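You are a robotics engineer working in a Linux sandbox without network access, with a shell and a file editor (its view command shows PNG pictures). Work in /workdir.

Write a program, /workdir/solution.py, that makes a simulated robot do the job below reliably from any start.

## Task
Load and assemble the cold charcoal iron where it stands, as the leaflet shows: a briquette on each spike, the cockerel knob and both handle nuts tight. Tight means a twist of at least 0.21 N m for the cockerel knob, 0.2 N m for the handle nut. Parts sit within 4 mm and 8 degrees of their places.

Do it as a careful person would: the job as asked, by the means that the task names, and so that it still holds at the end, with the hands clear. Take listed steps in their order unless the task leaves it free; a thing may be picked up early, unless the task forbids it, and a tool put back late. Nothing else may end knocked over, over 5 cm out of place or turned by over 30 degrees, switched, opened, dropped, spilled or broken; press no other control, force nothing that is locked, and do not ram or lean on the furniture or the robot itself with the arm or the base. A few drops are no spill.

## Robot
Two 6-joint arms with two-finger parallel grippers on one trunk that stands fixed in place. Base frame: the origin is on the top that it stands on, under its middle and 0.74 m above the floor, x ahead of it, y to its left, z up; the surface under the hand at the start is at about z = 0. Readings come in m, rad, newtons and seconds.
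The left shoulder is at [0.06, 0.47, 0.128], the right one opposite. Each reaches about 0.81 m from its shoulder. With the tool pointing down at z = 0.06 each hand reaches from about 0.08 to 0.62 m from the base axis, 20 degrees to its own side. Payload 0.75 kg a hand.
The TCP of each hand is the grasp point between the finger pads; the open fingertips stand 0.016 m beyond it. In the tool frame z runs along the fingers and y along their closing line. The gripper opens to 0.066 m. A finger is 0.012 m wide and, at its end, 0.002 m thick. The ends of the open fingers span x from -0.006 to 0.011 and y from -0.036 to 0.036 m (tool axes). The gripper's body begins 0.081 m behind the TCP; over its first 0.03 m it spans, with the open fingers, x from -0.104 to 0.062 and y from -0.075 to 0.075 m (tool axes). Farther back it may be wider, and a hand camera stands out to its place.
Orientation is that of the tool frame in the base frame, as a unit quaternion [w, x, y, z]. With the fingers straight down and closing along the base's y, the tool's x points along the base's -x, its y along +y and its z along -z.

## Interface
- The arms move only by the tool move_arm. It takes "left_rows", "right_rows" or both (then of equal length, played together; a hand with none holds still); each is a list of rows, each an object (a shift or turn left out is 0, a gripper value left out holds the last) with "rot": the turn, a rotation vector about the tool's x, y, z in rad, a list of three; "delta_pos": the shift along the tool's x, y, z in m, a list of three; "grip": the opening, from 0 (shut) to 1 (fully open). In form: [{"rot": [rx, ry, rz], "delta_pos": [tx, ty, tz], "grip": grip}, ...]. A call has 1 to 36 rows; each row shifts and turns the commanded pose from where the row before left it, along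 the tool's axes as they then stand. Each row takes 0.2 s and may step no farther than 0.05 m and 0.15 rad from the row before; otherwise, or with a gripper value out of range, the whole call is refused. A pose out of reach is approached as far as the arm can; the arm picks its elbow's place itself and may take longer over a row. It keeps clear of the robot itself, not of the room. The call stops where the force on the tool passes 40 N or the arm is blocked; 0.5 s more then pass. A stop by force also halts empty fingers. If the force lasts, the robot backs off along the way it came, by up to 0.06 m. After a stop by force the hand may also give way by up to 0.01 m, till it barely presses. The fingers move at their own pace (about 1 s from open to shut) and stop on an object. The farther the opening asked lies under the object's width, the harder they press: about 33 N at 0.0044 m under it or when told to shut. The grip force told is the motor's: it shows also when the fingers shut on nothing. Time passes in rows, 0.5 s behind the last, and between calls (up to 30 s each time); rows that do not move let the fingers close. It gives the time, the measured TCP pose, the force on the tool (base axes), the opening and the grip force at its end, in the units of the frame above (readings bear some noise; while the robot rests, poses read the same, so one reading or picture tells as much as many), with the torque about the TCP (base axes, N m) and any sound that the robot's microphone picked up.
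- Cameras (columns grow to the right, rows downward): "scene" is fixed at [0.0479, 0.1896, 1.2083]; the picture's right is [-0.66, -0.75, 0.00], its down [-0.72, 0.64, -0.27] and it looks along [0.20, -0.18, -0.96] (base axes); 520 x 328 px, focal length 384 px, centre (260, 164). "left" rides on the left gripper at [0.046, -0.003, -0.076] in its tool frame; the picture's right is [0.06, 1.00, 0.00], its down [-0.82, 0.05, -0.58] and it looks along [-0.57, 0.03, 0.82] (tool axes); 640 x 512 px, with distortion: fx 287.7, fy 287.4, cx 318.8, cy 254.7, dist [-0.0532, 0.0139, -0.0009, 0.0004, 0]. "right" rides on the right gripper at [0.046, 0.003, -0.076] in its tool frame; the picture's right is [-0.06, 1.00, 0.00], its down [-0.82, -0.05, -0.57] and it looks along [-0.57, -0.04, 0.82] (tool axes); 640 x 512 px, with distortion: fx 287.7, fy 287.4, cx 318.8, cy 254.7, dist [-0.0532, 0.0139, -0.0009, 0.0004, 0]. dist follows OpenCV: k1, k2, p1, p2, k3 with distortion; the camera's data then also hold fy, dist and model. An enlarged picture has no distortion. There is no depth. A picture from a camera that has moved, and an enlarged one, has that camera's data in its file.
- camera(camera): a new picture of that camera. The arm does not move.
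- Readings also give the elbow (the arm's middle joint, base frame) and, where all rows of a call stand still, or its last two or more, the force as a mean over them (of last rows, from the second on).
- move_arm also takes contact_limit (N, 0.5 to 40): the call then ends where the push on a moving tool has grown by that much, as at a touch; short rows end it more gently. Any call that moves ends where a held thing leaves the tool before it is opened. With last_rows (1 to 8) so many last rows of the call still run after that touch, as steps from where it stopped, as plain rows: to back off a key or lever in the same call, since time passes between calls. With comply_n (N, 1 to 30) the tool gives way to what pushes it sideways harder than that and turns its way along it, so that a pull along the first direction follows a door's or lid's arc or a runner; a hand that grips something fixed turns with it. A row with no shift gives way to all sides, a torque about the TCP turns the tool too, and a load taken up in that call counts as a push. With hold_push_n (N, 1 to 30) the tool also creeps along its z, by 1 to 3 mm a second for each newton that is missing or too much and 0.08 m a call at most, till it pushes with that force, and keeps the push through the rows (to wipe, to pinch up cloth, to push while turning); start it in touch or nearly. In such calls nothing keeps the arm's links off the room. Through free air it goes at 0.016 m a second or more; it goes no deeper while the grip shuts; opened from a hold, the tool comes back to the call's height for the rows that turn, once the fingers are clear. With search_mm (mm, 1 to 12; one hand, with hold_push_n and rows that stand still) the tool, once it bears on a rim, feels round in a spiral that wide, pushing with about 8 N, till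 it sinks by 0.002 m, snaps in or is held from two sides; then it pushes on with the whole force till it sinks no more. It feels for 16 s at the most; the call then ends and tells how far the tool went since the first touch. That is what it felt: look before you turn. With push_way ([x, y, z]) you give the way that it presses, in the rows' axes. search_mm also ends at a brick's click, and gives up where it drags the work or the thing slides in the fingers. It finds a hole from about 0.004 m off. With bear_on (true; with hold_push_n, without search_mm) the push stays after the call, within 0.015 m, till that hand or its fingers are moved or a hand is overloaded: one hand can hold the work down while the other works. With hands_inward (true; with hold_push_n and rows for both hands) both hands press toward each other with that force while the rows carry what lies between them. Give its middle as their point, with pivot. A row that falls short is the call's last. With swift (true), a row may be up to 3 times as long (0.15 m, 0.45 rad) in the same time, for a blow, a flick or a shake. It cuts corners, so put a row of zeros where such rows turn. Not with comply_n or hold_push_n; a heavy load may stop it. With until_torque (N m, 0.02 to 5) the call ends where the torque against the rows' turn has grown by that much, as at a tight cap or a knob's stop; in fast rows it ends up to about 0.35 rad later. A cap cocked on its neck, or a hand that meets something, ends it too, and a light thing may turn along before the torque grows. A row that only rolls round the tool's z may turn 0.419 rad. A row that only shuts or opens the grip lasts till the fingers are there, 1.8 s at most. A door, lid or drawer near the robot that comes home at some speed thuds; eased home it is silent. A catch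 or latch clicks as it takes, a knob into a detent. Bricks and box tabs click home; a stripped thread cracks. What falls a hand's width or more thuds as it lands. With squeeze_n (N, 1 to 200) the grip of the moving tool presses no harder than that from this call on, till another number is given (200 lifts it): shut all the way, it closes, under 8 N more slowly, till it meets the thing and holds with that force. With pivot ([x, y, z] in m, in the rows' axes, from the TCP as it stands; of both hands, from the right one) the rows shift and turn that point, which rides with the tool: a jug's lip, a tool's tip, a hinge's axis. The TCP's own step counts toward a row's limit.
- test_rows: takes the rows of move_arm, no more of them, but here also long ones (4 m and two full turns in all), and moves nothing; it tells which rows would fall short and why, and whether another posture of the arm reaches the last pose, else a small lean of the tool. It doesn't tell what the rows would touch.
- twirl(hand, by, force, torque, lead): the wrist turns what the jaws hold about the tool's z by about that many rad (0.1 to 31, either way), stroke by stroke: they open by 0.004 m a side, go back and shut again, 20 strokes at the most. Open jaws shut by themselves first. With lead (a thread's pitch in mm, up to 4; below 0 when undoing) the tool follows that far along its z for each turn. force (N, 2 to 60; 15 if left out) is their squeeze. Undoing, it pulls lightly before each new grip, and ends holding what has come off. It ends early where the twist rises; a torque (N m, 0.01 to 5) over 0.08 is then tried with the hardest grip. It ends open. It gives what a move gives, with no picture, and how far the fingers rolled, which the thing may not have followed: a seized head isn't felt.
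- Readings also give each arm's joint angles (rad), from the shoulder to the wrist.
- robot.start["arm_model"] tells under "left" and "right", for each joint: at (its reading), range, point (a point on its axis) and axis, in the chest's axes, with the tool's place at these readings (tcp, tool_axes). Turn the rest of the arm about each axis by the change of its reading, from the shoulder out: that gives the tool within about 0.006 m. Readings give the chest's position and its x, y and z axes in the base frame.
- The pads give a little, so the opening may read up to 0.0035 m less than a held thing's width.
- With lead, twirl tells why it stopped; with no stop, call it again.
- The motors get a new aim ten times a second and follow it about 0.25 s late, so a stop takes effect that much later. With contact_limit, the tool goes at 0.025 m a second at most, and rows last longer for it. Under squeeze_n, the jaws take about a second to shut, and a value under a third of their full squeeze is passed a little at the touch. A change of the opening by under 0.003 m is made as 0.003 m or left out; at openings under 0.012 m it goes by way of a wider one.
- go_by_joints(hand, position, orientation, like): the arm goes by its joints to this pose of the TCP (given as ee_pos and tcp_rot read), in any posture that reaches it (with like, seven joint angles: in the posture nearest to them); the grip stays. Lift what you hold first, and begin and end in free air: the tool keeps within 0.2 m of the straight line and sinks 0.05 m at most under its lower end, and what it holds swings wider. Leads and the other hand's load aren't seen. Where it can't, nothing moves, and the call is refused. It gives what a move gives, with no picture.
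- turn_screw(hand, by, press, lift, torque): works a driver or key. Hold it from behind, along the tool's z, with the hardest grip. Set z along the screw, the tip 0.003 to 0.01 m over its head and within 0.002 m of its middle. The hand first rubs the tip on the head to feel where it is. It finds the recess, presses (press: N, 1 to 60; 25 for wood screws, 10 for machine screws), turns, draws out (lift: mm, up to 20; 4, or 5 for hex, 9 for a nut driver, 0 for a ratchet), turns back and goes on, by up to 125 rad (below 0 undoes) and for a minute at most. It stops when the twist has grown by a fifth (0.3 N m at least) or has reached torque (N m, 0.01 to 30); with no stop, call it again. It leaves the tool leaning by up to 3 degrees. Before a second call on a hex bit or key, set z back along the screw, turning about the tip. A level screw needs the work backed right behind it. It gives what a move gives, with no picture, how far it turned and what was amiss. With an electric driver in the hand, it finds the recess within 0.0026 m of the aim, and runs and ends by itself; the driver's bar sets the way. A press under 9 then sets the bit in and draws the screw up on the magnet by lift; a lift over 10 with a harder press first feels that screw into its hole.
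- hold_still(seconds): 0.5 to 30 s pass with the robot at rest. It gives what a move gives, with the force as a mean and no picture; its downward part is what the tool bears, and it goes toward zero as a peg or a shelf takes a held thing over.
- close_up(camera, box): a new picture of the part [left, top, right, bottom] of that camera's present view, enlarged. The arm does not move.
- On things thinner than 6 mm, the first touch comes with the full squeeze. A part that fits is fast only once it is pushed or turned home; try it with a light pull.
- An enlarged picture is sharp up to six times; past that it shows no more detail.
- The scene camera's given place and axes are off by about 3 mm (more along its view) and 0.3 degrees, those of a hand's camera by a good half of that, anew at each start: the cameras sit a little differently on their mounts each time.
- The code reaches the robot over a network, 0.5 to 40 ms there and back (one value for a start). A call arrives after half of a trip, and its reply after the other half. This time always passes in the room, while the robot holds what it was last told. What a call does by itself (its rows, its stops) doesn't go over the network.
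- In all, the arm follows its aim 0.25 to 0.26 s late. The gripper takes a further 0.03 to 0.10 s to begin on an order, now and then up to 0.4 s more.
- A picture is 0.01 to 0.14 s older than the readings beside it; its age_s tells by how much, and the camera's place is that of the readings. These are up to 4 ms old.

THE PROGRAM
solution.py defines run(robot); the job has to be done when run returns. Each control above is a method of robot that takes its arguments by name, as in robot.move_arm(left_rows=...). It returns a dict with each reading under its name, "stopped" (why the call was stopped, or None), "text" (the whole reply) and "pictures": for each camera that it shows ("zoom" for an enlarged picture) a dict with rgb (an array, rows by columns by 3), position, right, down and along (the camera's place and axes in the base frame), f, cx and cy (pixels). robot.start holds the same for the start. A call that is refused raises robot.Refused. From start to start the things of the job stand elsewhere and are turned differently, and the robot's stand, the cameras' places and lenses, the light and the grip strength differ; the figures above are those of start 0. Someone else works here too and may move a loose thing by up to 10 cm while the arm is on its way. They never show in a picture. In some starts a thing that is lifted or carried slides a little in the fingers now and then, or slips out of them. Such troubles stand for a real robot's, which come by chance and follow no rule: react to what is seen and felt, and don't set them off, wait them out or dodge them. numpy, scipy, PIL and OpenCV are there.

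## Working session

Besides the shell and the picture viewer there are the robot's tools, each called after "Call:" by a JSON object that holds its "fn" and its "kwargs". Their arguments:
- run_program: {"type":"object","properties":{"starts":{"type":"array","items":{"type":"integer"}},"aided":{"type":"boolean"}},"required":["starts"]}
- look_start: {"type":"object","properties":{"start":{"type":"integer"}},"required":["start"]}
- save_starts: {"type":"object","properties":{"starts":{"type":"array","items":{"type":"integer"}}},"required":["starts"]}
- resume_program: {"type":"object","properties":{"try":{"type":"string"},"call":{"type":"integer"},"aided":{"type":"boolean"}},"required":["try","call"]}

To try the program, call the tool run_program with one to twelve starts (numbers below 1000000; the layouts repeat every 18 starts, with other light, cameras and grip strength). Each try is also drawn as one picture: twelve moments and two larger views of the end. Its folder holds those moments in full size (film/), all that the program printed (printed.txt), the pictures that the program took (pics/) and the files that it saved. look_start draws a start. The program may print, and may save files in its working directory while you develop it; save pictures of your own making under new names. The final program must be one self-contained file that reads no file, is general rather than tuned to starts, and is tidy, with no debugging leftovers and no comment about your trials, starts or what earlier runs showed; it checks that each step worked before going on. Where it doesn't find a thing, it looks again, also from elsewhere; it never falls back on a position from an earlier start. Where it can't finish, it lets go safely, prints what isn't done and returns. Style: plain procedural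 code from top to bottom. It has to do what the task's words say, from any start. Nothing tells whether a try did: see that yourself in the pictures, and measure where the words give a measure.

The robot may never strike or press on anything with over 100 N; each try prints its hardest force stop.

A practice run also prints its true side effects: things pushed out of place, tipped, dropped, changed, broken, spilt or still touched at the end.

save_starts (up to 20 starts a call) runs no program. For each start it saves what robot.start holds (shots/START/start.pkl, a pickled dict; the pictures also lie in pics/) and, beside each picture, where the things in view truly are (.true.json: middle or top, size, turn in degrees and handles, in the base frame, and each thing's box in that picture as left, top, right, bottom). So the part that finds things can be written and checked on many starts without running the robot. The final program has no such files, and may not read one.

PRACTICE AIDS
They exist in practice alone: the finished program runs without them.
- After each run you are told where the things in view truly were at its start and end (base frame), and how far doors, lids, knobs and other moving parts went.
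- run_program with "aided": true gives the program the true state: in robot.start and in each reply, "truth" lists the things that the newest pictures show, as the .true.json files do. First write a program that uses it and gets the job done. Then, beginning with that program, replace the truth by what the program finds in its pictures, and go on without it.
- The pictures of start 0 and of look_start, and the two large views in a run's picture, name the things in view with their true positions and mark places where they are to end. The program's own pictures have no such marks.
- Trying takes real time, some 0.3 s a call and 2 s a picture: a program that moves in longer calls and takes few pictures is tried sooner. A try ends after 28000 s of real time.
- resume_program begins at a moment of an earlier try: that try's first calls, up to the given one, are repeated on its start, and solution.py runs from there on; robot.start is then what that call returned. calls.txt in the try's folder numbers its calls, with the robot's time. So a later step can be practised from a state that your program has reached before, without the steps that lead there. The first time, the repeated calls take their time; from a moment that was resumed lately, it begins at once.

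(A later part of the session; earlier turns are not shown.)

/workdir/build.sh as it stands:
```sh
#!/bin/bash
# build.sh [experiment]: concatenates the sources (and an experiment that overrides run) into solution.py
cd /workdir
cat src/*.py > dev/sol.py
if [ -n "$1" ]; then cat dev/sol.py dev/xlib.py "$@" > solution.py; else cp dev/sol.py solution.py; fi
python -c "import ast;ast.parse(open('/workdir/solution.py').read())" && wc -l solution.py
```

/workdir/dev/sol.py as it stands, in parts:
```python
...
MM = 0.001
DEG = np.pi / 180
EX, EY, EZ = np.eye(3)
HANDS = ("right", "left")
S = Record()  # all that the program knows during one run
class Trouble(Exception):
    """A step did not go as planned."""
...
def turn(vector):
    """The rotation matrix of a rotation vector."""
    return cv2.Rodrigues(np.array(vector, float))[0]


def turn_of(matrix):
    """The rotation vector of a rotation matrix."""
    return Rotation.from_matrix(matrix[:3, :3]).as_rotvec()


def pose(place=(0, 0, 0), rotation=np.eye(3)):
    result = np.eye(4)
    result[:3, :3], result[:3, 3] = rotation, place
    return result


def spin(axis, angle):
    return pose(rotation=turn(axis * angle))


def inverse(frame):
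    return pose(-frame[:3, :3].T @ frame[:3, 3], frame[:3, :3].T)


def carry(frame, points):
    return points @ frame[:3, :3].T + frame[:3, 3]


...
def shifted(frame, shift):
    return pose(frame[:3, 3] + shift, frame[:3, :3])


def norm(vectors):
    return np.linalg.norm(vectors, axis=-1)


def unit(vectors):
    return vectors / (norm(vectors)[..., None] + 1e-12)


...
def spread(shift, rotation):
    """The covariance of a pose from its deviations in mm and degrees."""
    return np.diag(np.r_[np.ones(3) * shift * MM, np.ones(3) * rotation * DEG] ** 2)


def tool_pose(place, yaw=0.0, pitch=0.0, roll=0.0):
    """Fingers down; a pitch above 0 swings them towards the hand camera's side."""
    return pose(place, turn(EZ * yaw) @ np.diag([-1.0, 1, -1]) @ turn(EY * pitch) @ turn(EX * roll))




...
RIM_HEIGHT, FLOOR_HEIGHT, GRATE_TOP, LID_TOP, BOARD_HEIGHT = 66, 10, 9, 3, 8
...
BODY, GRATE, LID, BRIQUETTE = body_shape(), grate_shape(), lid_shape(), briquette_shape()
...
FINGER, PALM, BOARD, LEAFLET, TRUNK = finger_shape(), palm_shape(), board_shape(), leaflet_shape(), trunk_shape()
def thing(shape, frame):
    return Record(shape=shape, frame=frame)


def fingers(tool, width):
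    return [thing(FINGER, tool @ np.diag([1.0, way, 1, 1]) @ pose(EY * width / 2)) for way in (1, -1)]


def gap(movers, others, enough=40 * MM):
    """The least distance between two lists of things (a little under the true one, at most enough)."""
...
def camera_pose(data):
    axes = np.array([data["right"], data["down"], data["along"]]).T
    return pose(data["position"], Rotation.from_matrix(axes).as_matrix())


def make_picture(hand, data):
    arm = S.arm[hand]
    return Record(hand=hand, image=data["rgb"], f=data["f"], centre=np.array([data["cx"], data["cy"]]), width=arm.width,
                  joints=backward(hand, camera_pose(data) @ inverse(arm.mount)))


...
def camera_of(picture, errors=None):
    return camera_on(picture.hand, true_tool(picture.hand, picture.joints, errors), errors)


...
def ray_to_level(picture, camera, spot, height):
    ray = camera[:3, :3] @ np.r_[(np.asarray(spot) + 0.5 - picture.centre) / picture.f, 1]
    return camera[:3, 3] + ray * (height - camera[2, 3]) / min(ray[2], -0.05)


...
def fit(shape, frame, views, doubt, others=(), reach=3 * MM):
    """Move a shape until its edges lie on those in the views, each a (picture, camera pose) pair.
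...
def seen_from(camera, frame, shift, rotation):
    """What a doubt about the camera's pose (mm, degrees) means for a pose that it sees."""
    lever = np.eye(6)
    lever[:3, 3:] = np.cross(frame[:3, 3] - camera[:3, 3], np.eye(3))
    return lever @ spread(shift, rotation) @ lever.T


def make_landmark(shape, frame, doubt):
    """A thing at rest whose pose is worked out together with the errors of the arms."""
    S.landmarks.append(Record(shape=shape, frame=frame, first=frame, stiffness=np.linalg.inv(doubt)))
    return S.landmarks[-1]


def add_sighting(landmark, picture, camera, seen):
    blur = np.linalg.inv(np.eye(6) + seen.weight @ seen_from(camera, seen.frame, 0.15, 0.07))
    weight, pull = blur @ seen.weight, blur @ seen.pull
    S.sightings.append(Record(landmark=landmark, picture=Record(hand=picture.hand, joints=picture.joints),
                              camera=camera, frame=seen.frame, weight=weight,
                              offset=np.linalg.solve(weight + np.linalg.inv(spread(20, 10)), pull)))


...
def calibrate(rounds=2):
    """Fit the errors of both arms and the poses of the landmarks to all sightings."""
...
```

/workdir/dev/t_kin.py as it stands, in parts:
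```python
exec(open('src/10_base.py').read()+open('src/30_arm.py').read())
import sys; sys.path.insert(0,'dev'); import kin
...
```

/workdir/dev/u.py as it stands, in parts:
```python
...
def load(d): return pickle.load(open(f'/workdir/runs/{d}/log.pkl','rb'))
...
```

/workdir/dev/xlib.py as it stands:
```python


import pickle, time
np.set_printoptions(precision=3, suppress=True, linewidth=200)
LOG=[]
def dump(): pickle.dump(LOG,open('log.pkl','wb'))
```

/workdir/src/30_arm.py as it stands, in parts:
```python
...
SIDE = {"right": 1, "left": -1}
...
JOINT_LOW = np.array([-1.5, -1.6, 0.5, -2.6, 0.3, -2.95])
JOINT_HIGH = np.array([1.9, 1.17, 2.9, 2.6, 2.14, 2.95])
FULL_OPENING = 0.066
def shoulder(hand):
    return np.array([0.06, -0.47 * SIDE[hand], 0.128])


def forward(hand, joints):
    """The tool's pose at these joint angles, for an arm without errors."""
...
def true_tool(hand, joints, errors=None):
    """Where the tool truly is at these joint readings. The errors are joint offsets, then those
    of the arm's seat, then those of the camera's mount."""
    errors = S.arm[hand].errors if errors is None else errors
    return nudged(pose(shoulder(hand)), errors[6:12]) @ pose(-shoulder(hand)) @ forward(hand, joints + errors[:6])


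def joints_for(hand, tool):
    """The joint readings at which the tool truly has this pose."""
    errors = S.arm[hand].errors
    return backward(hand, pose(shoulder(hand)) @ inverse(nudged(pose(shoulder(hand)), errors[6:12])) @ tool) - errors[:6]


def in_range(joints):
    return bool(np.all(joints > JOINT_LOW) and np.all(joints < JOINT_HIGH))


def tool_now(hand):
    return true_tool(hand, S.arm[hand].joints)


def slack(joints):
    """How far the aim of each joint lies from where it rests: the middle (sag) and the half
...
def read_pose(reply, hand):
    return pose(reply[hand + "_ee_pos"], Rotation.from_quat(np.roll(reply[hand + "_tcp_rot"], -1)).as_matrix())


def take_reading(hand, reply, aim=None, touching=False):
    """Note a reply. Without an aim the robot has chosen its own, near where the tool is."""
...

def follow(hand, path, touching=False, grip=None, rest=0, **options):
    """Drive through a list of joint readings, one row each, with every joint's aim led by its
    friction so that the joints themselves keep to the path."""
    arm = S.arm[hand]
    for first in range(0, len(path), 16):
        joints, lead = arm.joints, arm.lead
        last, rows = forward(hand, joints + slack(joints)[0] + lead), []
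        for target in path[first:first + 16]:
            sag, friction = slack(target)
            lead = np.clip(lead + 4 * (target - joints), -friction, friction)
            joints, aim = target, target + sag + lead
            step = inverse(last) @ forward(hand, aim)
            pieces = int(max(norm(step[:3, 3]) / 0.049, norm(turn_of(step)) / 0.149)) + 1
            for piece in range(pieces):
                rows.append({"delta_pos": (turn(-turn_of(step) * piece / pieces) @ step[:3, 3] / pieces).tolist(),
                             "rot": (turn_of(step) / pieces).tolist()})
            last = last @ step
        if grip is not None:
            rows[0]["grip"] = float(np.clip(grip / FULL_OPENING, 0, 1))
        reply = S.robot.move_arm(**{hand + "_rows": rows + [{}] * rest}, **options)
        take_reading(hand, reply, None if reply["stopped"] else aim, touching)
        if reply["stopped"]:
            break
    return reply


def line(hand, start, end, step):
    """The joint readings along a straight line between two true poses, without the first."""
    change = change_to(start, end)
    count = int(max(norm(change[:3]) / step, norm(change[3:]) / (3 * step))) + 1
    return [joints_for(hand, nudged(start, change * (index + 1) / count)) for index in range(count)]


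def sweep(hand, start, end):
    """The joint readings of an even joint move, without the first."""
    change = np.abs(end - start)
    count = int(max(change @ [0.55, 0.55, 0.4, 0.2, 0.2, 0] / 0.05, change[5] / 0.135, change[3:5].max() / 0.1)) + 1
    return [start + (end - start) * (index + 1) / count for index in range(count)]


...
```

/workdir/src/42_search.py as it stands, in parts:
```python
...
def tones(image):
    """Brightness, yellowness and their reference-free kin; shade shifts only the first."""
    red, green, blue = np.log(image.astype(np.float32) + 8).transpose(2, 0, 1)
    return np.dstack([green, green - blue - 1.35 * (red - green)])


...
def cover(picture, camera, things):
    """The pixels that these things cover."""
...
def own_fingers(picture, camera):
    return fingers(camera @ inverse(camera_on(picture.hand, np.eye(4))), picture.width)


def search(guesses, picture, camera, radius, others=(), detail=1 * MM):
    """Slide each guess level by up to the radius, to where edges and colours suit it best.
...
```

View /workdir/tmp/a.png

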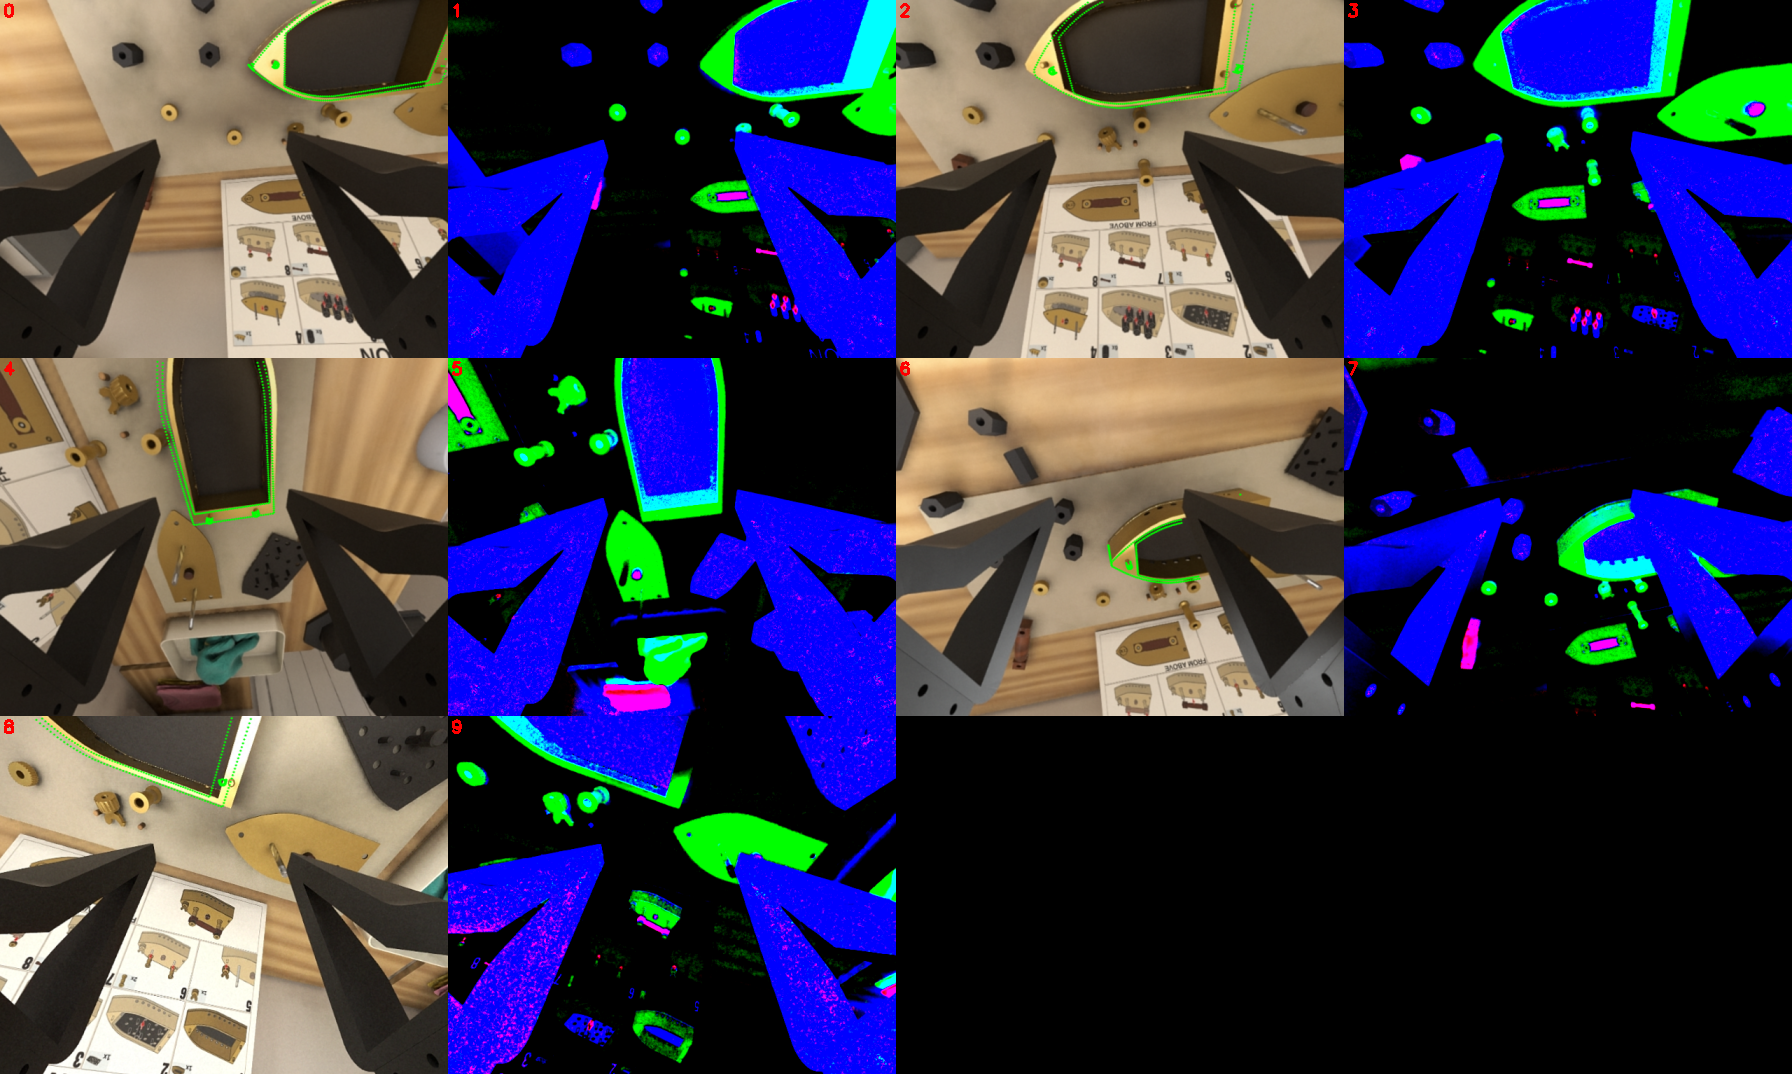

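```bash
cd /workdir; python - <<'E'
s=open('src/30_arm.py').read()
a=s.index('def follow('); b=s.index('def line(')
s=s[:a]+'''def follow(hand, path, touching=False, grip=None, rest=0, **options):
    """Drive through a list of joint readings, one row each, with every joint's aim led by its
    friction so that the joints themselves keep to the path."""
    arm = S.arm[hand]
    joints, lead, rows = arm.joints, arm.lead, []
    last = forward(hand, joints + slack(joints)[0] + lead)
    for target in path:
        sag, friction = slack(target)
        lead = np.clip(lead + 4 * (target - joints), -friction, friction)
        joints, aim = target, target + sag + lead
        step = inverse(last) @ forward(hand, aim)
        pieces = int(max(norm(step[:3, 3]) / 0.049, norm(turn_of(step)) / 0.149)) + 1
        rows += [{"delta_pos": (turn(-turn_of(step) * piece / pieces) @ step[:3, 3] / pieces).tolist(),
                  "rot": (turn_of(step) / pieces).tolist()} for piece in range(pieces)]
        last = last @ step
    if grip is not None:
        rows[0]["grip"] = float(np.clip(grip / FULL_OPENING, 0, 1))
    rows += [{}] * rest
    for first in range(0, len(rows), 36):
        reply = S.robot.move_arm(**{hand + "_rows": rows[first:first + 36]}, **options)
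        if reply["stopped"]:
            return take_reading(hand, reply)
    return take_reading(hand, reply, aim, touching)


'''+s[b:]
open('src/30_arm.py','w').write(s)
s=open('src/42_search.py').read()
s=s.replace('"""Brightness, yellowness and their reference-free kin; shade shifts only the first."""','"""Brightness and yellowness of each pixel; shade shifts only the first."""')
open('src/42_search.py','w').write(s)
E
cat > src/50_moves.py <<'E'


# ---------------------------------------------------------------- moving about

def hand_things(tool, width, load=None):
    """The gripper at this pose, with what it holds (whose frame is given in the tool's)."""
    return fingers(tool, width) + [thing(PALM, tool)] + ([thing(load.shape, tool @ load.frame)] if load else [])


def obstacles(*left_out):
    return [item for item in S.fixtures + S.parts if item.frame is not None and not any(item is one for one in left_out)]


def raised(hand, joints, height):
    """The joint readings with the tool brought up to a height, and drawn in as far as that needs."""
    tool = true_tool(hand, joints)
    inwards = unit((shoulder(hand) - tool[:3, 3]) * [1, 1, 0])
    for pull in np.arange(0, 0.2, 0.01):
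        higher = joints_for(hand, shifted(tool, max(height - tool[2, 3], 0) * EZ + pull * inwards))
        if higher[2] > JOINT_LOW[2] + 0.1 or height <= tool[2, 3]:
            break
    return np.clip(higher, JOINT_LOW, JOINT_HIGH)


def travel(hand, target, width=None):
    """Go to a pose in free air, by the lowest way that stays well clear of everything."""
    arm, goal, others = S.arm[hand], joints_for(hand, target), obstacles()
    if not in_range(goal):
        raise Trouble("a pose is out of reach")

    def room(joints):
        return gap(hand_things(true_tool(hand, joints), max(arm.width, width or 0), arm.load), others, 25 * MM)

    far = norm(target[:2, 3] - tool_now(hand)[:2, 3]) > 0.08
    wanted, best = min(room(arm.joints), room(goal)) - 2 * MM, None
    for height in (0, 0.1, 0.13, 0.17, 0.21, 0.25, 0.3)[2 * far:]:
        stops = [arm.joints, raised(hand, arm.joints, height), raised(hand, goal, height), goal]
        path = [joints for start, end in zip(stops, stops[1:]) if norm(end - start) > 1e-6
                for joints in sweep(hand, start, end)] or [goal]
        least = min(room(joints) for joints in path + [(one + other) / 2 for one, other in zip(path, path[1:])])
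        if best is None or least > best[0]:
            best = least, path
        if least >= wanted:
            break
    if best[0] < min(wanted, 4 * MM):
        raise Trouble("no free way for the arm")
    reply = follow(hand, best[1], grip=width, rest=1)
    if reply["stopped"]:
        raise Trouble("the arm was stopped on its way")


def use(hand):
    """Give the middle of the table to this hand."""
    for other in HANDS:
        if other != hand and S.busy[other]:
            park(other)
    S.busy[hand] = True


def park(hand):
    travel(hand, tool_pose((0.3, -0.42 * SIDE[hand], 0.3)))
    S.busy[hand] = False


def viewpoint(point, yaw, pitch, roll, distance):
    """A tool pose whose camera sees the point past the fingers, from this distance."""
    tool = tool_pose((0, 0, 0), yaw, pitch, roll)
    return shifted(tool, point - carry(tool, np.array([0.046, 0, -0.076]) + distance * unit(np.array([-0.22, 0, 1]))))


def is_free(hand, tool, width=FULL_OPENING, room=25 * MM):
    return in_range(joints_for(hand, tool)) and gap(hand_things(tool, width), obstacles(), room) >= room
E
cat > src/60_survey.py <<'E'


# ---------------------------------------------------------------- getting to know the arms and the table

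OVERVIEWS = {"right": [((0.32, -0.1, 0.26), 0), ((0.41, -0.09, 0.25), -8), ((0.42, -0.28, 0.25), 0),
                       ((0.29, -0.28, 0.25), 0), ((0.25, -0.26, 0.25), 22)],
             "left": [((0.32, 0.07, 0.26), 0), ((0.41, 0.12, 0.25), -8), ((0.33, 0.22, 0.25), 0), ((0.26, 0.2, 0.25), 15)]}


def begin(robot):
    S.robot, S.arm, S.busy = robot, {}, {hand: True for hand in HANDS}
    S.landmarks, S.sightings, S.doubt = [], [], np.zeros((0, 0))
    S.fixtures, S.parts = [thing(TRUNK, pose())], []
    for hand in HANDS:
        lens = robot.start["pictures"][hand]
        S.arm[hand] = Record(errors=np.zeros(18), lens=lens, load=None, ground=None,
                             mount=inverse(read_pose(robot.start, hand)) @ camera_pose(lens))
        take_reading(hand, robot.start)


def overview(hand, place, pitch):
    """A wide picture from high above. The first one also tells the table's usual tones."""
    use(hand)
    travel(hand, tool_pose(place, pitch=pitch * DEG), FULL_OPENING)
    picture = look(hand)
    if S.arm[hand].ground is None:
        camera = camera_of(picture)
        shown = tones(picture.image)[cover(picture, camera, own_fingers(picture, camera)) == 0]
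        S.arm[hand].ground = np.median(shown[shown[:, 0] > np.median(shown[:, 0]) - 0.4], axis=0)
    return picture


def rough_sighting(picture, frame, yaws, radius):
    """Find the body with a camera whose pose may still be some degrees off."""
    camera = camera_of(picture)
    guesses = [thing(BODY, frame @ spin(EZ, yaw * DEG)) for yaw in yaws]
    fits = []
    for seen in search(guesses, picture, camera, radius, detail=3 * MM)[:6]:
        doubt = seen_from(camera, seen.frame, 5, 3) + spread((10, 10, 1), (0.1, 0.1, 4))
        for reach in (12 * MM, 4 * MM):
            seen = fit(BODY, seen.frame, [(picture, camera)], doubt, reach=reach)
        fits.append(seen)
    best = max(fits, key=lambda seen: seen.support ** 3 * seen.length)
    return best if best.support > 0.85 and best.length > 0.3 else None


def sight(landmark, picture, shift=1.0, rotation=0.5, others=()):
    """Fit a landmark in a picture and add that to the calibration. Gives the fit, if it is good."""
    camera = camera_of(picture)
    seen = fit(landmark.shape, landmark.frame, [(picture, camera)], seen_from(camera, landmark.frame, shift, rotation), others)
    if seen.support < 0.8 or seen.length < 0.08:
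        return None
    add_sighting(landmark, picture, camera, seen)
    return seen


def calibration_views(hand, count):
    """Poses that look at the body and differ as much as possible in their joint angles."""
    middle = carry(S.body.frame, np.array([15, 0, 60]) * MM)
    tools = [viewpoint(middle, yaw * DEG, pitch * DEG, roll * DEG, distance) for yaw in range(-180, 180, 30)
             for pitch in (-35, -15, 0, 20) for roll in (-25, 0, 25) for distance in (0.2, 0.25)]
    tools = [tool for tool in tools if tool[2, 3] > 0.15 and tool[0, 3] < 0.42 and in_range(joints_for(hand, tool))]
    joints = np.array([joints_for(hand, tool) for tool in tools]) * [2, 1.5, 1, 1.5, 1.5, 0.6]
    apart, chosen = norm(joints - np.median(joints, axis=0)), []
    while len(chosen) < count and apart.max() > 0:
        index = apart.argmax()
        if is_free(hand, tools[index], room=35 * MM):
            chosen.append(index)
            apart = np.minimum(apart, norm(joints - joints[index]))
        apart[index] = 0
    return [tools[index] for index in sorted(chosen, key=lambda index: joints[index, 5])]


def calibrate_arm(hand):
    """Find the iron's body, then work out this arm's errors from how it looks from many sides."""
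    for place, pitch in OVERVIEWS[hand]:
        picture = overview(hand, place, pitch)
        if S.landmarks:
            seen = rough_sighting(picture, S.body.frame, range(-8, 9, 4), 0.05)
        else:
            below = ray_to_level(picture, camera_of(picture), picture.centre * [1, 0.5], BOARD_HEIGHT * MM)
            seen = rough_sighting(picture, pose(below), range(0, 360, 5), 0.16)
        if seen:
            break
    else:
        raise Trouble("the iron's body was not found")
    if not S.landmarks:
        level = pose(np.r_[seen.frame[:2, 3], BOARD_HEIGHT * MM], turn(EZ * np.arctan2(seen.frame[1, 0], seen.frame[0, 0])))
        S.body = make_landmark(BODY, level, spread((50, 50, 0.2), (0.05, 0.05, 10)))
        S.fixtures.append(S.body)
    pictures, earlier = [picture], list(S.sightings)
    add_sighting(S.body, picture, camera_of(picture), seen)
    calibrate()
    for tool in calibration_views(hand, 7):
        travel(hand, tool)
        pictures.append(look(hand, carry(S.body.frame, BODY.corners), 15 * MM))
        seen = rough_sighting(pictures[-1], S.body.frame, (-3, 0, 3), 0.025)
        if seen:
            add_sighting(S.body, pictures[-1], camera_of(pictures[-1]), seen)
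            calibrate()
    S.sightings = earlier
    if sum(sight(S.body, picture) is not None for picture in pictures) < 5:
        raise Trouble("the " + hand + " arm could not be calibrated")
    calibrate()
E
cat >> dev/xlib.py <<'E'
def show(fr): return '%s %s'%((fr[:3,3]*1000).round(1),Rotation.from_matrix(fr[:3,:3]).as_euler('ZYX',degrees=True).round(1))
_look=look
def look(*a,**k):
    p=_look(*a,**k); LOG.append(dict(tag=TAG[0],picture=p,errors=S.arm[p.hand].errors.copy(),ground=S.arm[p.hand].ground)); return p
TAG=['']
def state(): 
    return dict(arm={h:Record(**{k:v for k,v in vars(S.arm[h]).items()}) for h in HANDS},**{k:v for k,v in vars(S).items() if k not in('arm','robot')})
E
cat > dev/x3.py <<'E'
def run(robot):
    try:
        begin(robot)
        for h in ('right','left'):
            TAG[0]='cal'; n=len(S.sightings); calibrate_arm(h)
            print(h,[int(s.surprise) for s in S.sightings[n:]],(S.arm[h].errors*1000).round(0),S.arm[h].ground)
            for place,pitch in OVERVIEWS[h]:
                TAG[0]='wide'; overview(h,place,pitch)
                for box in ([0,0,320,256],[320,0,640,256],[160,100,480,356]):
                    LOG.append(dict(tag='part',picture=make_picture(h,robot.close_up(camera=h,box=box)['pictures']['zoom'])))
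        print(show(S.body.frame))
    finally:
        LOG.append(dict(tag='state',state=state())); dump()
E
./build.sh dev/x3.py
cat > dev/t8.py <<'E'
from v import *
S0=pickle.load(open('shots/0/start.pkl','rb')); begin(Record(start=S0))
for h in HANDS:
    for p,pi in OVERVIEWS[h]: print(in_range(joints_for(h,tool_pose(p,pitch=pi*DEG))),joints_for(h,tool_pose(p,pitch=pi*DEG)),gap(hand_things(tool_pose(p,pitch=pi*DEG),0.066),obstacles(),0.1))
for B in ([0.325,-0.04,0.008],[0.275,0.01,0.008]):
  S.body=thing(BODY,pose(B,turn(EZ*-90*DEG))); S.fixtures=S.fixtures[:1]+[S.body]
  for h in HANDS:
    t=time.time(); V=calibration_views(h,7); print(h,time.time()-t)
    for T in V: print('  ',T[:3,3],joints_for(h,T))
E
python dev/t8.py
```

```text
942 solution.py
True [0.96 0.36 0.97 0.   1.81 0.96] 0.1
True [ 0.87  0.59  0.62 -0.11  1.83  0.83] 0.1
True [0.49 0.17 1.28 0.   1.69 0.49] 0.1
True [ 0.69 -0.2   1.72  0.    1.62  0.69] 0.1
True [ 0.67 -0.07  1.63  0.25  1.88  0.71] 0.1
True [ 0.99  0.48  0.77 -0.    1.89  0.99] 0.1
True [ 0.83  0.46  0.85 -0.1   1.73  0.8 ] 0.1
True [ 0.75  0.03  1.46 -0.    1.65  0.75] 0.1
True [0.82 0.03 1.48 0.2  1.81 0.85] 0.1
right 0.06456398963928223
   [ 0.28 -0.03  0.18] [ 1.27  0.52  1.05 -0.43  1.66 -2.93]
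   [ 0.4  -0.09  0.21] [ 0.66  0.74  0.57  0.51  1.98 -2.78]
   [ 0.31 -0.17  0.19] [ 0.63 -0.2   2.1   0.71  0.81 -1.72]
   [ 0.25 -0.01  0.21] [ 1.36  0.71  0.63 -0.55  1.99 -0.46]
   [ 0.27 -0.11  0.16] [ 1.22 -0.11  2.12 -0.67  0.59  1.55]
   [ 0.4  -0.1   0.21] [0.63 0.63 0.77 0.55 1.87 2.26]
   [ 0.25 -0.01  0.21] [ 1.36  0.63  0.76 -0.51  1.87  2.75]
left 0.062463998794555664
   [0.37 0.   0.22] [ 0.85  0.7   0.6   0.42  1.69 -2.74]
   [ 0.26 -0.05  0.17] [ 1.38  0.58  1.02 -0.53  1.39 -2.67]
   [0.31 0.06 0.19] [ 0.88  0.04  1.83  0.56  0.69 -1.41]
   [ 0.25 -0.05  0.22] [ 1.36  0.71  0.57 -0.43  1.75 -0.31]
   [0.23 0.02 0.19] [ 1.39  0.09  1.76 -0.65  0.8   1.6 ]
   [0.35 0.   0.17] [0.84 0.5  1.14 0.52 1.29 2.76]
   [ 0.27 -0.05  0.18] [ 1.33  0.71  0.72 -0.42  1.59  2.86]
right 0.10075068473815918
   [ 0.27 -0.07  0.17] [ 0.99  0.03  1.84  0.34  0.8  -2.93]
   [0.23 0.02 0.18] [ 1.39  0.71  0.72 -0.43  1.84 -2.89]
   [ 0.35 -0.04  0.21] [ 0.79  0.7   0.63  0.52  1.89 -2.67]
   [ 0.23 -0.11  0.19] [ 1.09 -0.27  2.17  0.16  0.52  0.31]
   [0.23 0.03 0.17] [ 1.42  0.81  0.58 -0.5   1.92  0.82]
   [ 0.22 -0.06  0.16] [ 1.42  0.    1.99 -0.75  0.71  1.75]
   [ 0.35 -0.05  0.21] [0.77 0.6  0.83 0.56 1.78 2.36]
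left 0.06745147705078125
   [ 0.23 -0.03  0.18] [ 1.39  0.79  0.58 -0.43  1.9  -2.91]
   [0.27 0.06 0.17] [ 1.01  0.05  1.8   0.33  0.8  -2.91]
   [0.35 0.03 0.21] [ 0.8   0.76  0.52  0.53  1.93 -2.63]
   [0.23 0.1  0.19] [ 1.1  -0.24  2.14  0.14  0.52  0.35]
   [0.22 0.05 0.16] [ 1.42  0.03  1.95 -0.75  0.72  1.75]
   [0.35 0.04 0.21] [0.78 0.64 0.76 0.56 1.8  2.39]
   [ 0.22 -0.03  0.17] [ 1.43  0.81  0.57 -0.5   1.91  2.8 ]
```

```bash
cd /workdir && ls . src dev runs && cat build.sh && wc -l src/*.py && cat dev/x3.py dev/xlib.py
```

```text
.:
build.sh
dev
pics
runs
shots
solution.py
src
start0
tmp

dev:
a3.py
a4.py
a5.py
ba.py
ba2.py
col.py
e1.py
e2.py
e3.py
e4.py
fit1.py
kin.py
kin_core.py
lib0.py
outl.py
pba.py
sol.py
t1.py
t2.py
t3.py
t4.py
t5.py
t6.py
t7.py
t8.py
t_kin.py
u.py
v.py
x1.py
x2.py
x3.py
xlib.py

runs:
002_start1
003_start4
004_start0
005_start0
006_start0
006_start15
006_start16
006_start17
006_start6
007_start0
007_start4
008_start0
008_start9
009_start4
010_start0
011_start0

src:
10_base.py
20_shapes.py
30_arm.py
40_vision.py
42_search.py
45_calib.py
50_moves.py
60_survey.py
#!/bin/bash
# build.sh [experiment]: concatenates the sources (and an experiment that overrides run) into solution.py
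cd /workdir
cat src/*.py > dev/sol.py
if [ -n "$1" ]; then cat dev/sol.py dev/xlib.py "$@" > solution.py; else cp dev/sol.py solution.py; fi
python -c "import ast;ast.parse(open('/workdir/solution.py').read())" && wc -l solution.py
   85 src/10_base.py
  212 src/20_shapes.py
  151 src/30_arm.py
  146 src/40_vision.py
   87 src/42_search.py
   59 src/45_calib.py
   72 src/50_moves.py
  104 src/60_survey.py
  916 total
def run(robot):
    try:
        begin(robot)
        for h in ('right','left'):
            TAG[0]='cal'; n=len(S.sightings); calibrate_arm(h)
            print(h,[int(s.surprise) for s in S.sightings[n:]],(S.arm[h].errors*1000).round(0),S.arm[h].ground)
            for place,pitch in OVERVIEWS[h]:
                TAG[0]='wide'; overview(h,place,pitch)
                for box in ([0,0,320,256],[320,0,640,256],[160,100,480,356]):
                    LOG.append(dict(tag='part',picture=make_picture(h,robot.close_up(camera=h,box=box)['pictures']['zoom'])))
        print(show(S.body.frame))
    finally:
        LOG.append(dict(tag='state',state=state())); dump()


import pickle, time
np.set_printoptions(precision=3, suppress=True, linewidth=200)
LOG=[]
def dump(): pickle.dump(LOG,open('log.pkl','wb'))
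def show(fr): return '%s %s'%((fr[:3,3]*1000).round(1),Rotation.from_matrix(fr[:3,:3]).as_euler('ZYX',degrees=True).round(1))
_look=look
def look(*a,**k):
    p=_look(*a,**k); LOG.append(dict(tag=TAG[0],picture=p,errors=S.arm[p.hand].errors.copy(),ground=S.arm[p.hand].ground)); return p
TAG=['']
def state(): 
    return dict(arm={h:Record(**{k:v for k,v in vars(S.arm[h]).items()}) for h in HANDS},**{k:v for k,v in vars(S).items() if k not in('arm','robot')})
```

```bash
cd /workdir && cat src/10_base.py src/20_shapes.py
```

```text
"""Load and assemble the charcoal iron: grate, briquettes, lid, knob, posts, handle, nuts."""
from types import SimpleNamespace as Record

import cv2
import numpy as np
from scipy import linalg, ndimage
from scipy.spatial import ConvexHull
from scipy.spatial.transform import Rotation

MM = 0.001
DEG = np.pi / 180
EX, EY, EZ = np.eye(3)
HANDS = ("right", "left")
S = Record()  # all that the program knows during one run


class Trouble(Exception):
    """A step did not go as planned."""


# ---------------------------------------------------------------- poses

def turn(vector):
    """The rotation matrix of a rotation vector."""
    return cv2.Rodrigues(np.array(vector, float))[0]


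def turn_of(matrix):
    """The rotation vector of a rotation matrix."""
    return Rotation.from_matrix(matrix[:3, :3]).as_rotvec()


def pose(place=(0, 0, 0), rotation=np.eye(3)):
    result = np.eye(4)
    result[:3, :3], result[:3, 3] = rotation, place
    return result


def spin(axis, angle):
    return pose(rotation=turn(axis * angle))


def inverse(frame):
    return pose(-frame[:3, :3].T @ frame[:3, 3], frame[:3, :3].T)


def carry(frame, points):
    return points @ frame[:3, :3].T + frame[:3, 3]


def nudged(frame, change):
    """The pose shifted by change[:3] and turned about its own origin by change[3:]."""
    return pose(frame[:3, 3] + change[:3], turn(change[3:]) @ frame[:3, :3])


def change_to(start, end):
    return np.r_[end[:3, 3] - start[:3, 3], turn_of(end[:3, :3] @ start[:3, :3].T)]


def shifted(frame, shift):
    return pose(frame[:3, 3] + shift, frame[:3, :3])


def norm(vectors):
    return np.linalg.norm(vectors, axis=-1)


def unit(vectors):
    return vectors / (norm(vectors)[..., None] + 1e-12)


def angle_between(one, other):
    return np.arccos(np.clip(unit(one) @ unit(other), -1, 1))


def spread(shift, rotation):
    """The covariance of a pose from its deviations in mm and degrees."""
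    return np.diag(np.r_[np.ones(3) * shift * MM, np.ones(3) * rotation * DEG] ** 2)


def tool_pose(place, yaw=0.0, pitch=0.0, roll=0.0):
    """Fingers down; a pitch above 0 swings them towards the hand camera's side."""
    return pose(place, turn(EZ * yaw) @ np.diag([-1.0, 1, -1]) @ turn(EY * pitch) @ turn(EX * roll))




# ---------------------------------------------------------------- shapes (their measures are in mm)

SMOOTH, SHARP, DARK_INSIDE = range(3)  # kinds of edges


def prism(outline, low, high):
    return np.array([(x, y, z) for x, y in outline for z in (low, high)], float)


def block(xs, ys, zs):
    return prism([(x, y) for x in xs for y in ys], *zs)


def circle(radius, centre=(0, 0), corners=24):
    angles = 2 * np.pi * (np.arange(corners) + 0.5) / corners
    return np.c_[np.cos(angles), np.sin(angles)] * radius * 2 / (1 + np.cos(np.pi / corners)) + centre


def turned(profile, centre=(0, 0), corners=24):
    """A convex turned piece from its (radius, height) pairs."""
    return np.vstack([np.c_[circle(radius, centre, corners), np.full(corners, z)] for radius, z in profile])


def edge_samples(start, end, normal, other_normal, kind, spacing):
    """Rows of: point, direction, the normals of both faces, length, kind."""
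    count = max(1, round(norm(end - start) / spacing))
    points = start + np.outer((np.arange(count) + 0.5) / count, end - start)
    rest = np.r_[unit(end - start), normal, other_normal, norm(end - start) / count * MM, kind]
    return np.c_[points * MM, np.tile(rest, (count, 1))]


def hull_edges(points, spacing):
    hull, rows = ConvexHull(points), []
    normals = hull.equations[:, :3]
    for face, corners in enumerate(hull.simplices):
        for corner, other in enumerate(hull.neighbors[face]):
            flatness = normals[face] @ normals[other]
            if other > face and flatness < 1 - 1e-7:
                start, end = points[np.delete(corners, corner)]
                rows.append(edge_samples(start, end, normals[face], normals[other], SHARP if flatness < 0.77 else SMOOTH, spacing))
    return np.vstack(rows)


def rim(outline, height, facing=1, kind=DARK_INSIDE):
    """The edge of an opening in a level face; the outline runs anticlockwise."""
    points = np.c_[outline, np.full(len(outline), height)][::facing]
    return np.vstack([edge_samples(start, end, EZ * facing, EZ * facing, kind, 2.5)
                      for start, end in zip(points, np.roll(points, -1, axis=0))])


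def convex(points):
    """A convex piece as the planes of its faces, with a ball around it."""
    planes = ConvexHull(points).equations
    planes = planes[np.unique(planes[:, :3].round(4), axis=0, return_index=True)[1]]
    middle = (points.min(0) + points.max(0)) / 2
    return Record(planes=planes * [1, 1, 1, MM], middle=middle * MM, radius=norm(points - middle).max() * MM,
                  corners=points * MM)


def depth_outside(piece, points):
    return (points @ piece.planes[:, :3].T + piece.planes[:, 3]).max(-1)


def make_shape(name, colour, solids, rims=(), pieces=None, spacing=1.5):
    """The solids and rims give the edges; the pieces (by default the solids) hide and block things."""
    hulls, edges = [convex(points) for points in solids], list(rims)
    for points, hull in zip(solids, hulls):
        samples = hull_edges(points, spacing)
        for other in hulls:
            samples = samples if other is hull else samples[depth_outside(other, samples[:, :3]) > 0.05 * MM]
        edges.append(samples)
    corners, edges = np.vstack(solids) * MM, np.vstack(edges)
    skin = np.vstack([corners, edges[:, :3]])
    return Record(name=name, colour=colour, pieces=[convex(points) for points in pieces] if pieces else hulls,
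                  corners=corners, radius=norm(corners).max(), edges=edges,
                  skin=skin[np.unique((skin / (2 * spacing * MM)).round(), axis=0, return_index=True)[1]])


def sole(heel, half_width, nose, nose_half_width):
    """An outline like the iron's. In all of its parts x runs from the lid's knob towards the tip."""
    along = np.linspace(0, 1, 11)
    side = np.c_[np.r_[heel, 25 + (nose - 25) * along],
                 np.r_[half_width, half_width - (half_width - nose_half_width) * along ** 2]]
    return np.vstack([side * [1, -1], side[::-1]])


def pin(centre, radius, low, high, chamfer=1.3):
    return turned([(radius, low), (radius, high - chamfer), (radius - 0.9 * chamfer, high)], centre, 16)


OUTLINE = sole(-95, 54, 132, 3)
RIM_HEIGHT, FLOOR_HEIGHT, GRATE_TOP, LID_TOP, BOARD_HEIGHT = 66, 10, 9, 3, 8
PINS, STUD, RODS = [(-87, -30), (-87, 30)], (108, 0), [(-58, 0), (58, 0)]
SPIKES, GRATE_KNOB = [(x, y) for x in (-53.5, -11.5, 30.5) for y in (-23, 23)], (9.5, 0)


def body_shape():
    cavity = sole(-79, 48.9, 95, 27)
    pins = [pin(centre, 3.5, RIM_HEIGHT, 77) for centre in PINS] + [pin(STUD, 2.95, RIM_HEIGHT, 81)]
    walls = [prism([OUTLINE[k - 1], OUTLINE[k], cavity[k - 1], cavity[k]], 0, RIM_HEIGHT) for k in range(len(cavity))]
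    shape = make_shape("body", "brass", [prism(OUTLINE, 0, RIM_HEIGHT)] + pins, [rim(cavity, RIM_HEIGHT)],
                       walls + pins + [prism(OUTLINE, 0, FLOOR_HEIGHT)], 3)
    shape.edges = shape.edges[shape.edges[:, 2] > 4 * MM]
    return shape


def grate_shape():
    plate = prism(sole(-77.5, 47.1, 81.5, 32.5), 6, GRATE_TOP)
    spikes = [pin(centre, 3, GRATE_TOP, 28, 2) for centre in SPIKES]
    knob = [turned([(4, GRATE_TOP), (4, 33)], GRATE_KNOB), turned([(4, 33), (7, 34), (7, 48.6), (5.7, 50)], GRATE_KNOB)]
    holes = [(x, y) for x in (-68.5, -32.5, 9.5) for y in (-34, -12, 12, 34)] + [(51.5, -12), (51.5, 12)]
    return make_shape("grate", "black", [plate] + spikes + knob,
                      [rim(circle(4.4, centre, 12), GRATE_TOP, kind=SHARP) for centre in holes], spacing=2.5)


def lid_shape():
    rods = [pin(centre, 4, LID_TOP, 95) for centre in RODS]
    holes = [circle(4.5, centre) for centre in PINS] + [circle(4.1, STUD)]
    return make_shape("lid", "brass", [prism(OUTLINE, 0, LID_TOP), turned([(10, 9), (10, 21), (8, 23)])] + rods,
                      [rim(hole, LID_TOP, kind=SHARP) for hole in holes], spacing=3)


def briquette_shape():
    corners = [(14.2 * np.sin(k * 60 * DEG), 14.2 * np.cos(k * 60 * DEG)) for k in range(6)]
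    return make_shape("briquette", "black", [prism(corners, -21, 21)], [rim(circle(4.5), 21 * up, up) for up in (1, -1)])


def post_shape():
    flanges = [turned([(11, 27.5 * up), (11, 23.5 * up), (7.5, 20.5 * up)]) for up in (1, -1)]
    shaft = [turned([(7.5, -20.5), (7.5, 20.5)]), turned([(7.5, -7.4), (8.4, -4.4), (8.4, 4.4), (7.5, 7.4)])]
    return make_shape("post", "brass", flanges + shaft, [rim(circle(5.5), 27.5 * up, up, SHARP) for up in (1, -1)])


def handle_shape():
    ends = [block((44 * way, 72 * way), (-13, 13), (-10, 10)) for way in (1, -1)]
    grip = turned([(11.6, -44), (13.5, -25), (13.9, 0), (13.5, 25), (11.6, 44)])[:, ::-1] * [1, 1, 0.72]
    return make_shape("handle", "wood", ends + [grip],
                      [rim(circle(5, centre), 10 * up, up) for centre in RODS for up in (1, -1)], spacing=2)


def nut_shape():
    return make_shape("nut", "brass", [turned([(12.9, -2.4), (12.9, 7.2), (12.2, 8)]), turned([(9, -8), (9, -2.4)])],
                      [rim(circle(4.5), 8 * up, up) for up in (1, -1)])


def knob_shape():
    base = turned([(12.4, -8), (13, -7.2), (13, 6), (12.6, 7.2), (10.5, 9.3)])
    outlines = [[(-3, 9.3), (3.5, 9.3), (3, 13), (-2.5, 13)],
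                [(-2.5, 13), (3, 13), (9, 17), (11.2, 25), (3.7, 24), (-3, 23), (-13, 22), (-9, 16.3)],
                [(-13, 22), (-3, 23), (-6.3, 30.5), (-11, 33), (-14, 30)],
                [(3.7, 24), (11.2, 25), (11.2, 35.5), (7, 35.5)], [(11.2, 29), (14, 30), (11.2, 32)]]
    cockerel = [prism(outline, -2.5, 2.5)[:, [0, 2, 1]] for outline in outlines]
    return make_shape("knob", "brass", [base] + cockerel, [rim(circle(4.2), -8, -1, SHARP)])


def finger_shape():
    blade = np.vstack([block((-5.5, 7.5), (0, 2), (16, 16)), block((-31, 24), (3, 22), (-50, -50))])
    return make_shape("finger", None, [blade, block((-31, 28), (3, 30), (-81, -50))])


def palm_shape():
    camera = prism([(63, -64), (29, -88), (42, -107), (76, -83)], -22, 22)[:, [0, 2, 1]]
    return make_shape("palm", None, [block((-32, 40), (-75, 75), (-111, -81)), block((-104, -32), (-28, 28), (-140, -81)),
                                     block((-35, 35), (-45, 45), (-235, -111)), camera], spacing=4)


def board_shape():
    pegs = [pin(centre, 3.5, 0, 14) for centre in ((5, 95), (65, 95))]
    return make_shape("board", None, [block((-380, 380), (-150, 150), (-BOARD_HEIGHT, 0))] + pegs, spacing=5)


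def leaflet_shape():
    return make_shape("leaflet", None, [prism([(0, 0), (193, 0), (96, 265)], -210, 210)[:, [2, 0, 1]]], spacing=5)


def trunk_shape():
    mast = [turned([(55, 0), (55, 700)], corners=12)]
    seats = [turned(profile, (50, y), 12) for y in (-470, 470) for profile in ([(110, 0), (110, 30)], [(75, 0), (75, 170)])]
    return make_shape("trunk", None, mast + seats, spacing=8)


BODY, GRATE, LID, BRIQUETTE = body_shape(), grate_shape(), lid_shape(), briquette_shape()
POST, HANDLE, NUT, KNOB = post_shape(), handle_shape(), nut_shape(), knob_shape()
FINGER, PALM, BOARD, LEAFLET, TRUNK = finger_shape(), palm_shape(), board_shape(), leaflet_shape(), trunk_shape()


def thing(shape, frame):
    return Record(shape=shape, frame=frame)


def fingers(tool, width):
    return [thing(FINGER, tool @ np.diag([1.0, way, 1, 1]) @ pose(EY * width / 2)) for way in (1, -1)]


def gap(movers, others, enough=40 * MM):
    """The least distance between two lists of things (a little under the true one, at most enough)."""
    for mover in movers:
        for other in others:
            if norm(mover.frame[:3, 3] - other.frame[:3, 3]) < mover.shape.radius + other.shape.radius + enough:
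                for one, two in ((mover, other), (other, mover)):
                    points = carry(inverse(two.frame) @ one.frame, one.shape.skin)
                    for piece in two.shape.pieces:
                        near = points[norm(points - piece.middle) < piece.radius + max(enough, 0)]
                        enough = min(enough, depth_outside(piece, near).min(initial=1))
        enough = min(enough, lowest(mover))
    return enough


def lowest(item):
    return (item.shape.corners @ item.frame[2, :3]).min() + item.frame[2, 3]
```

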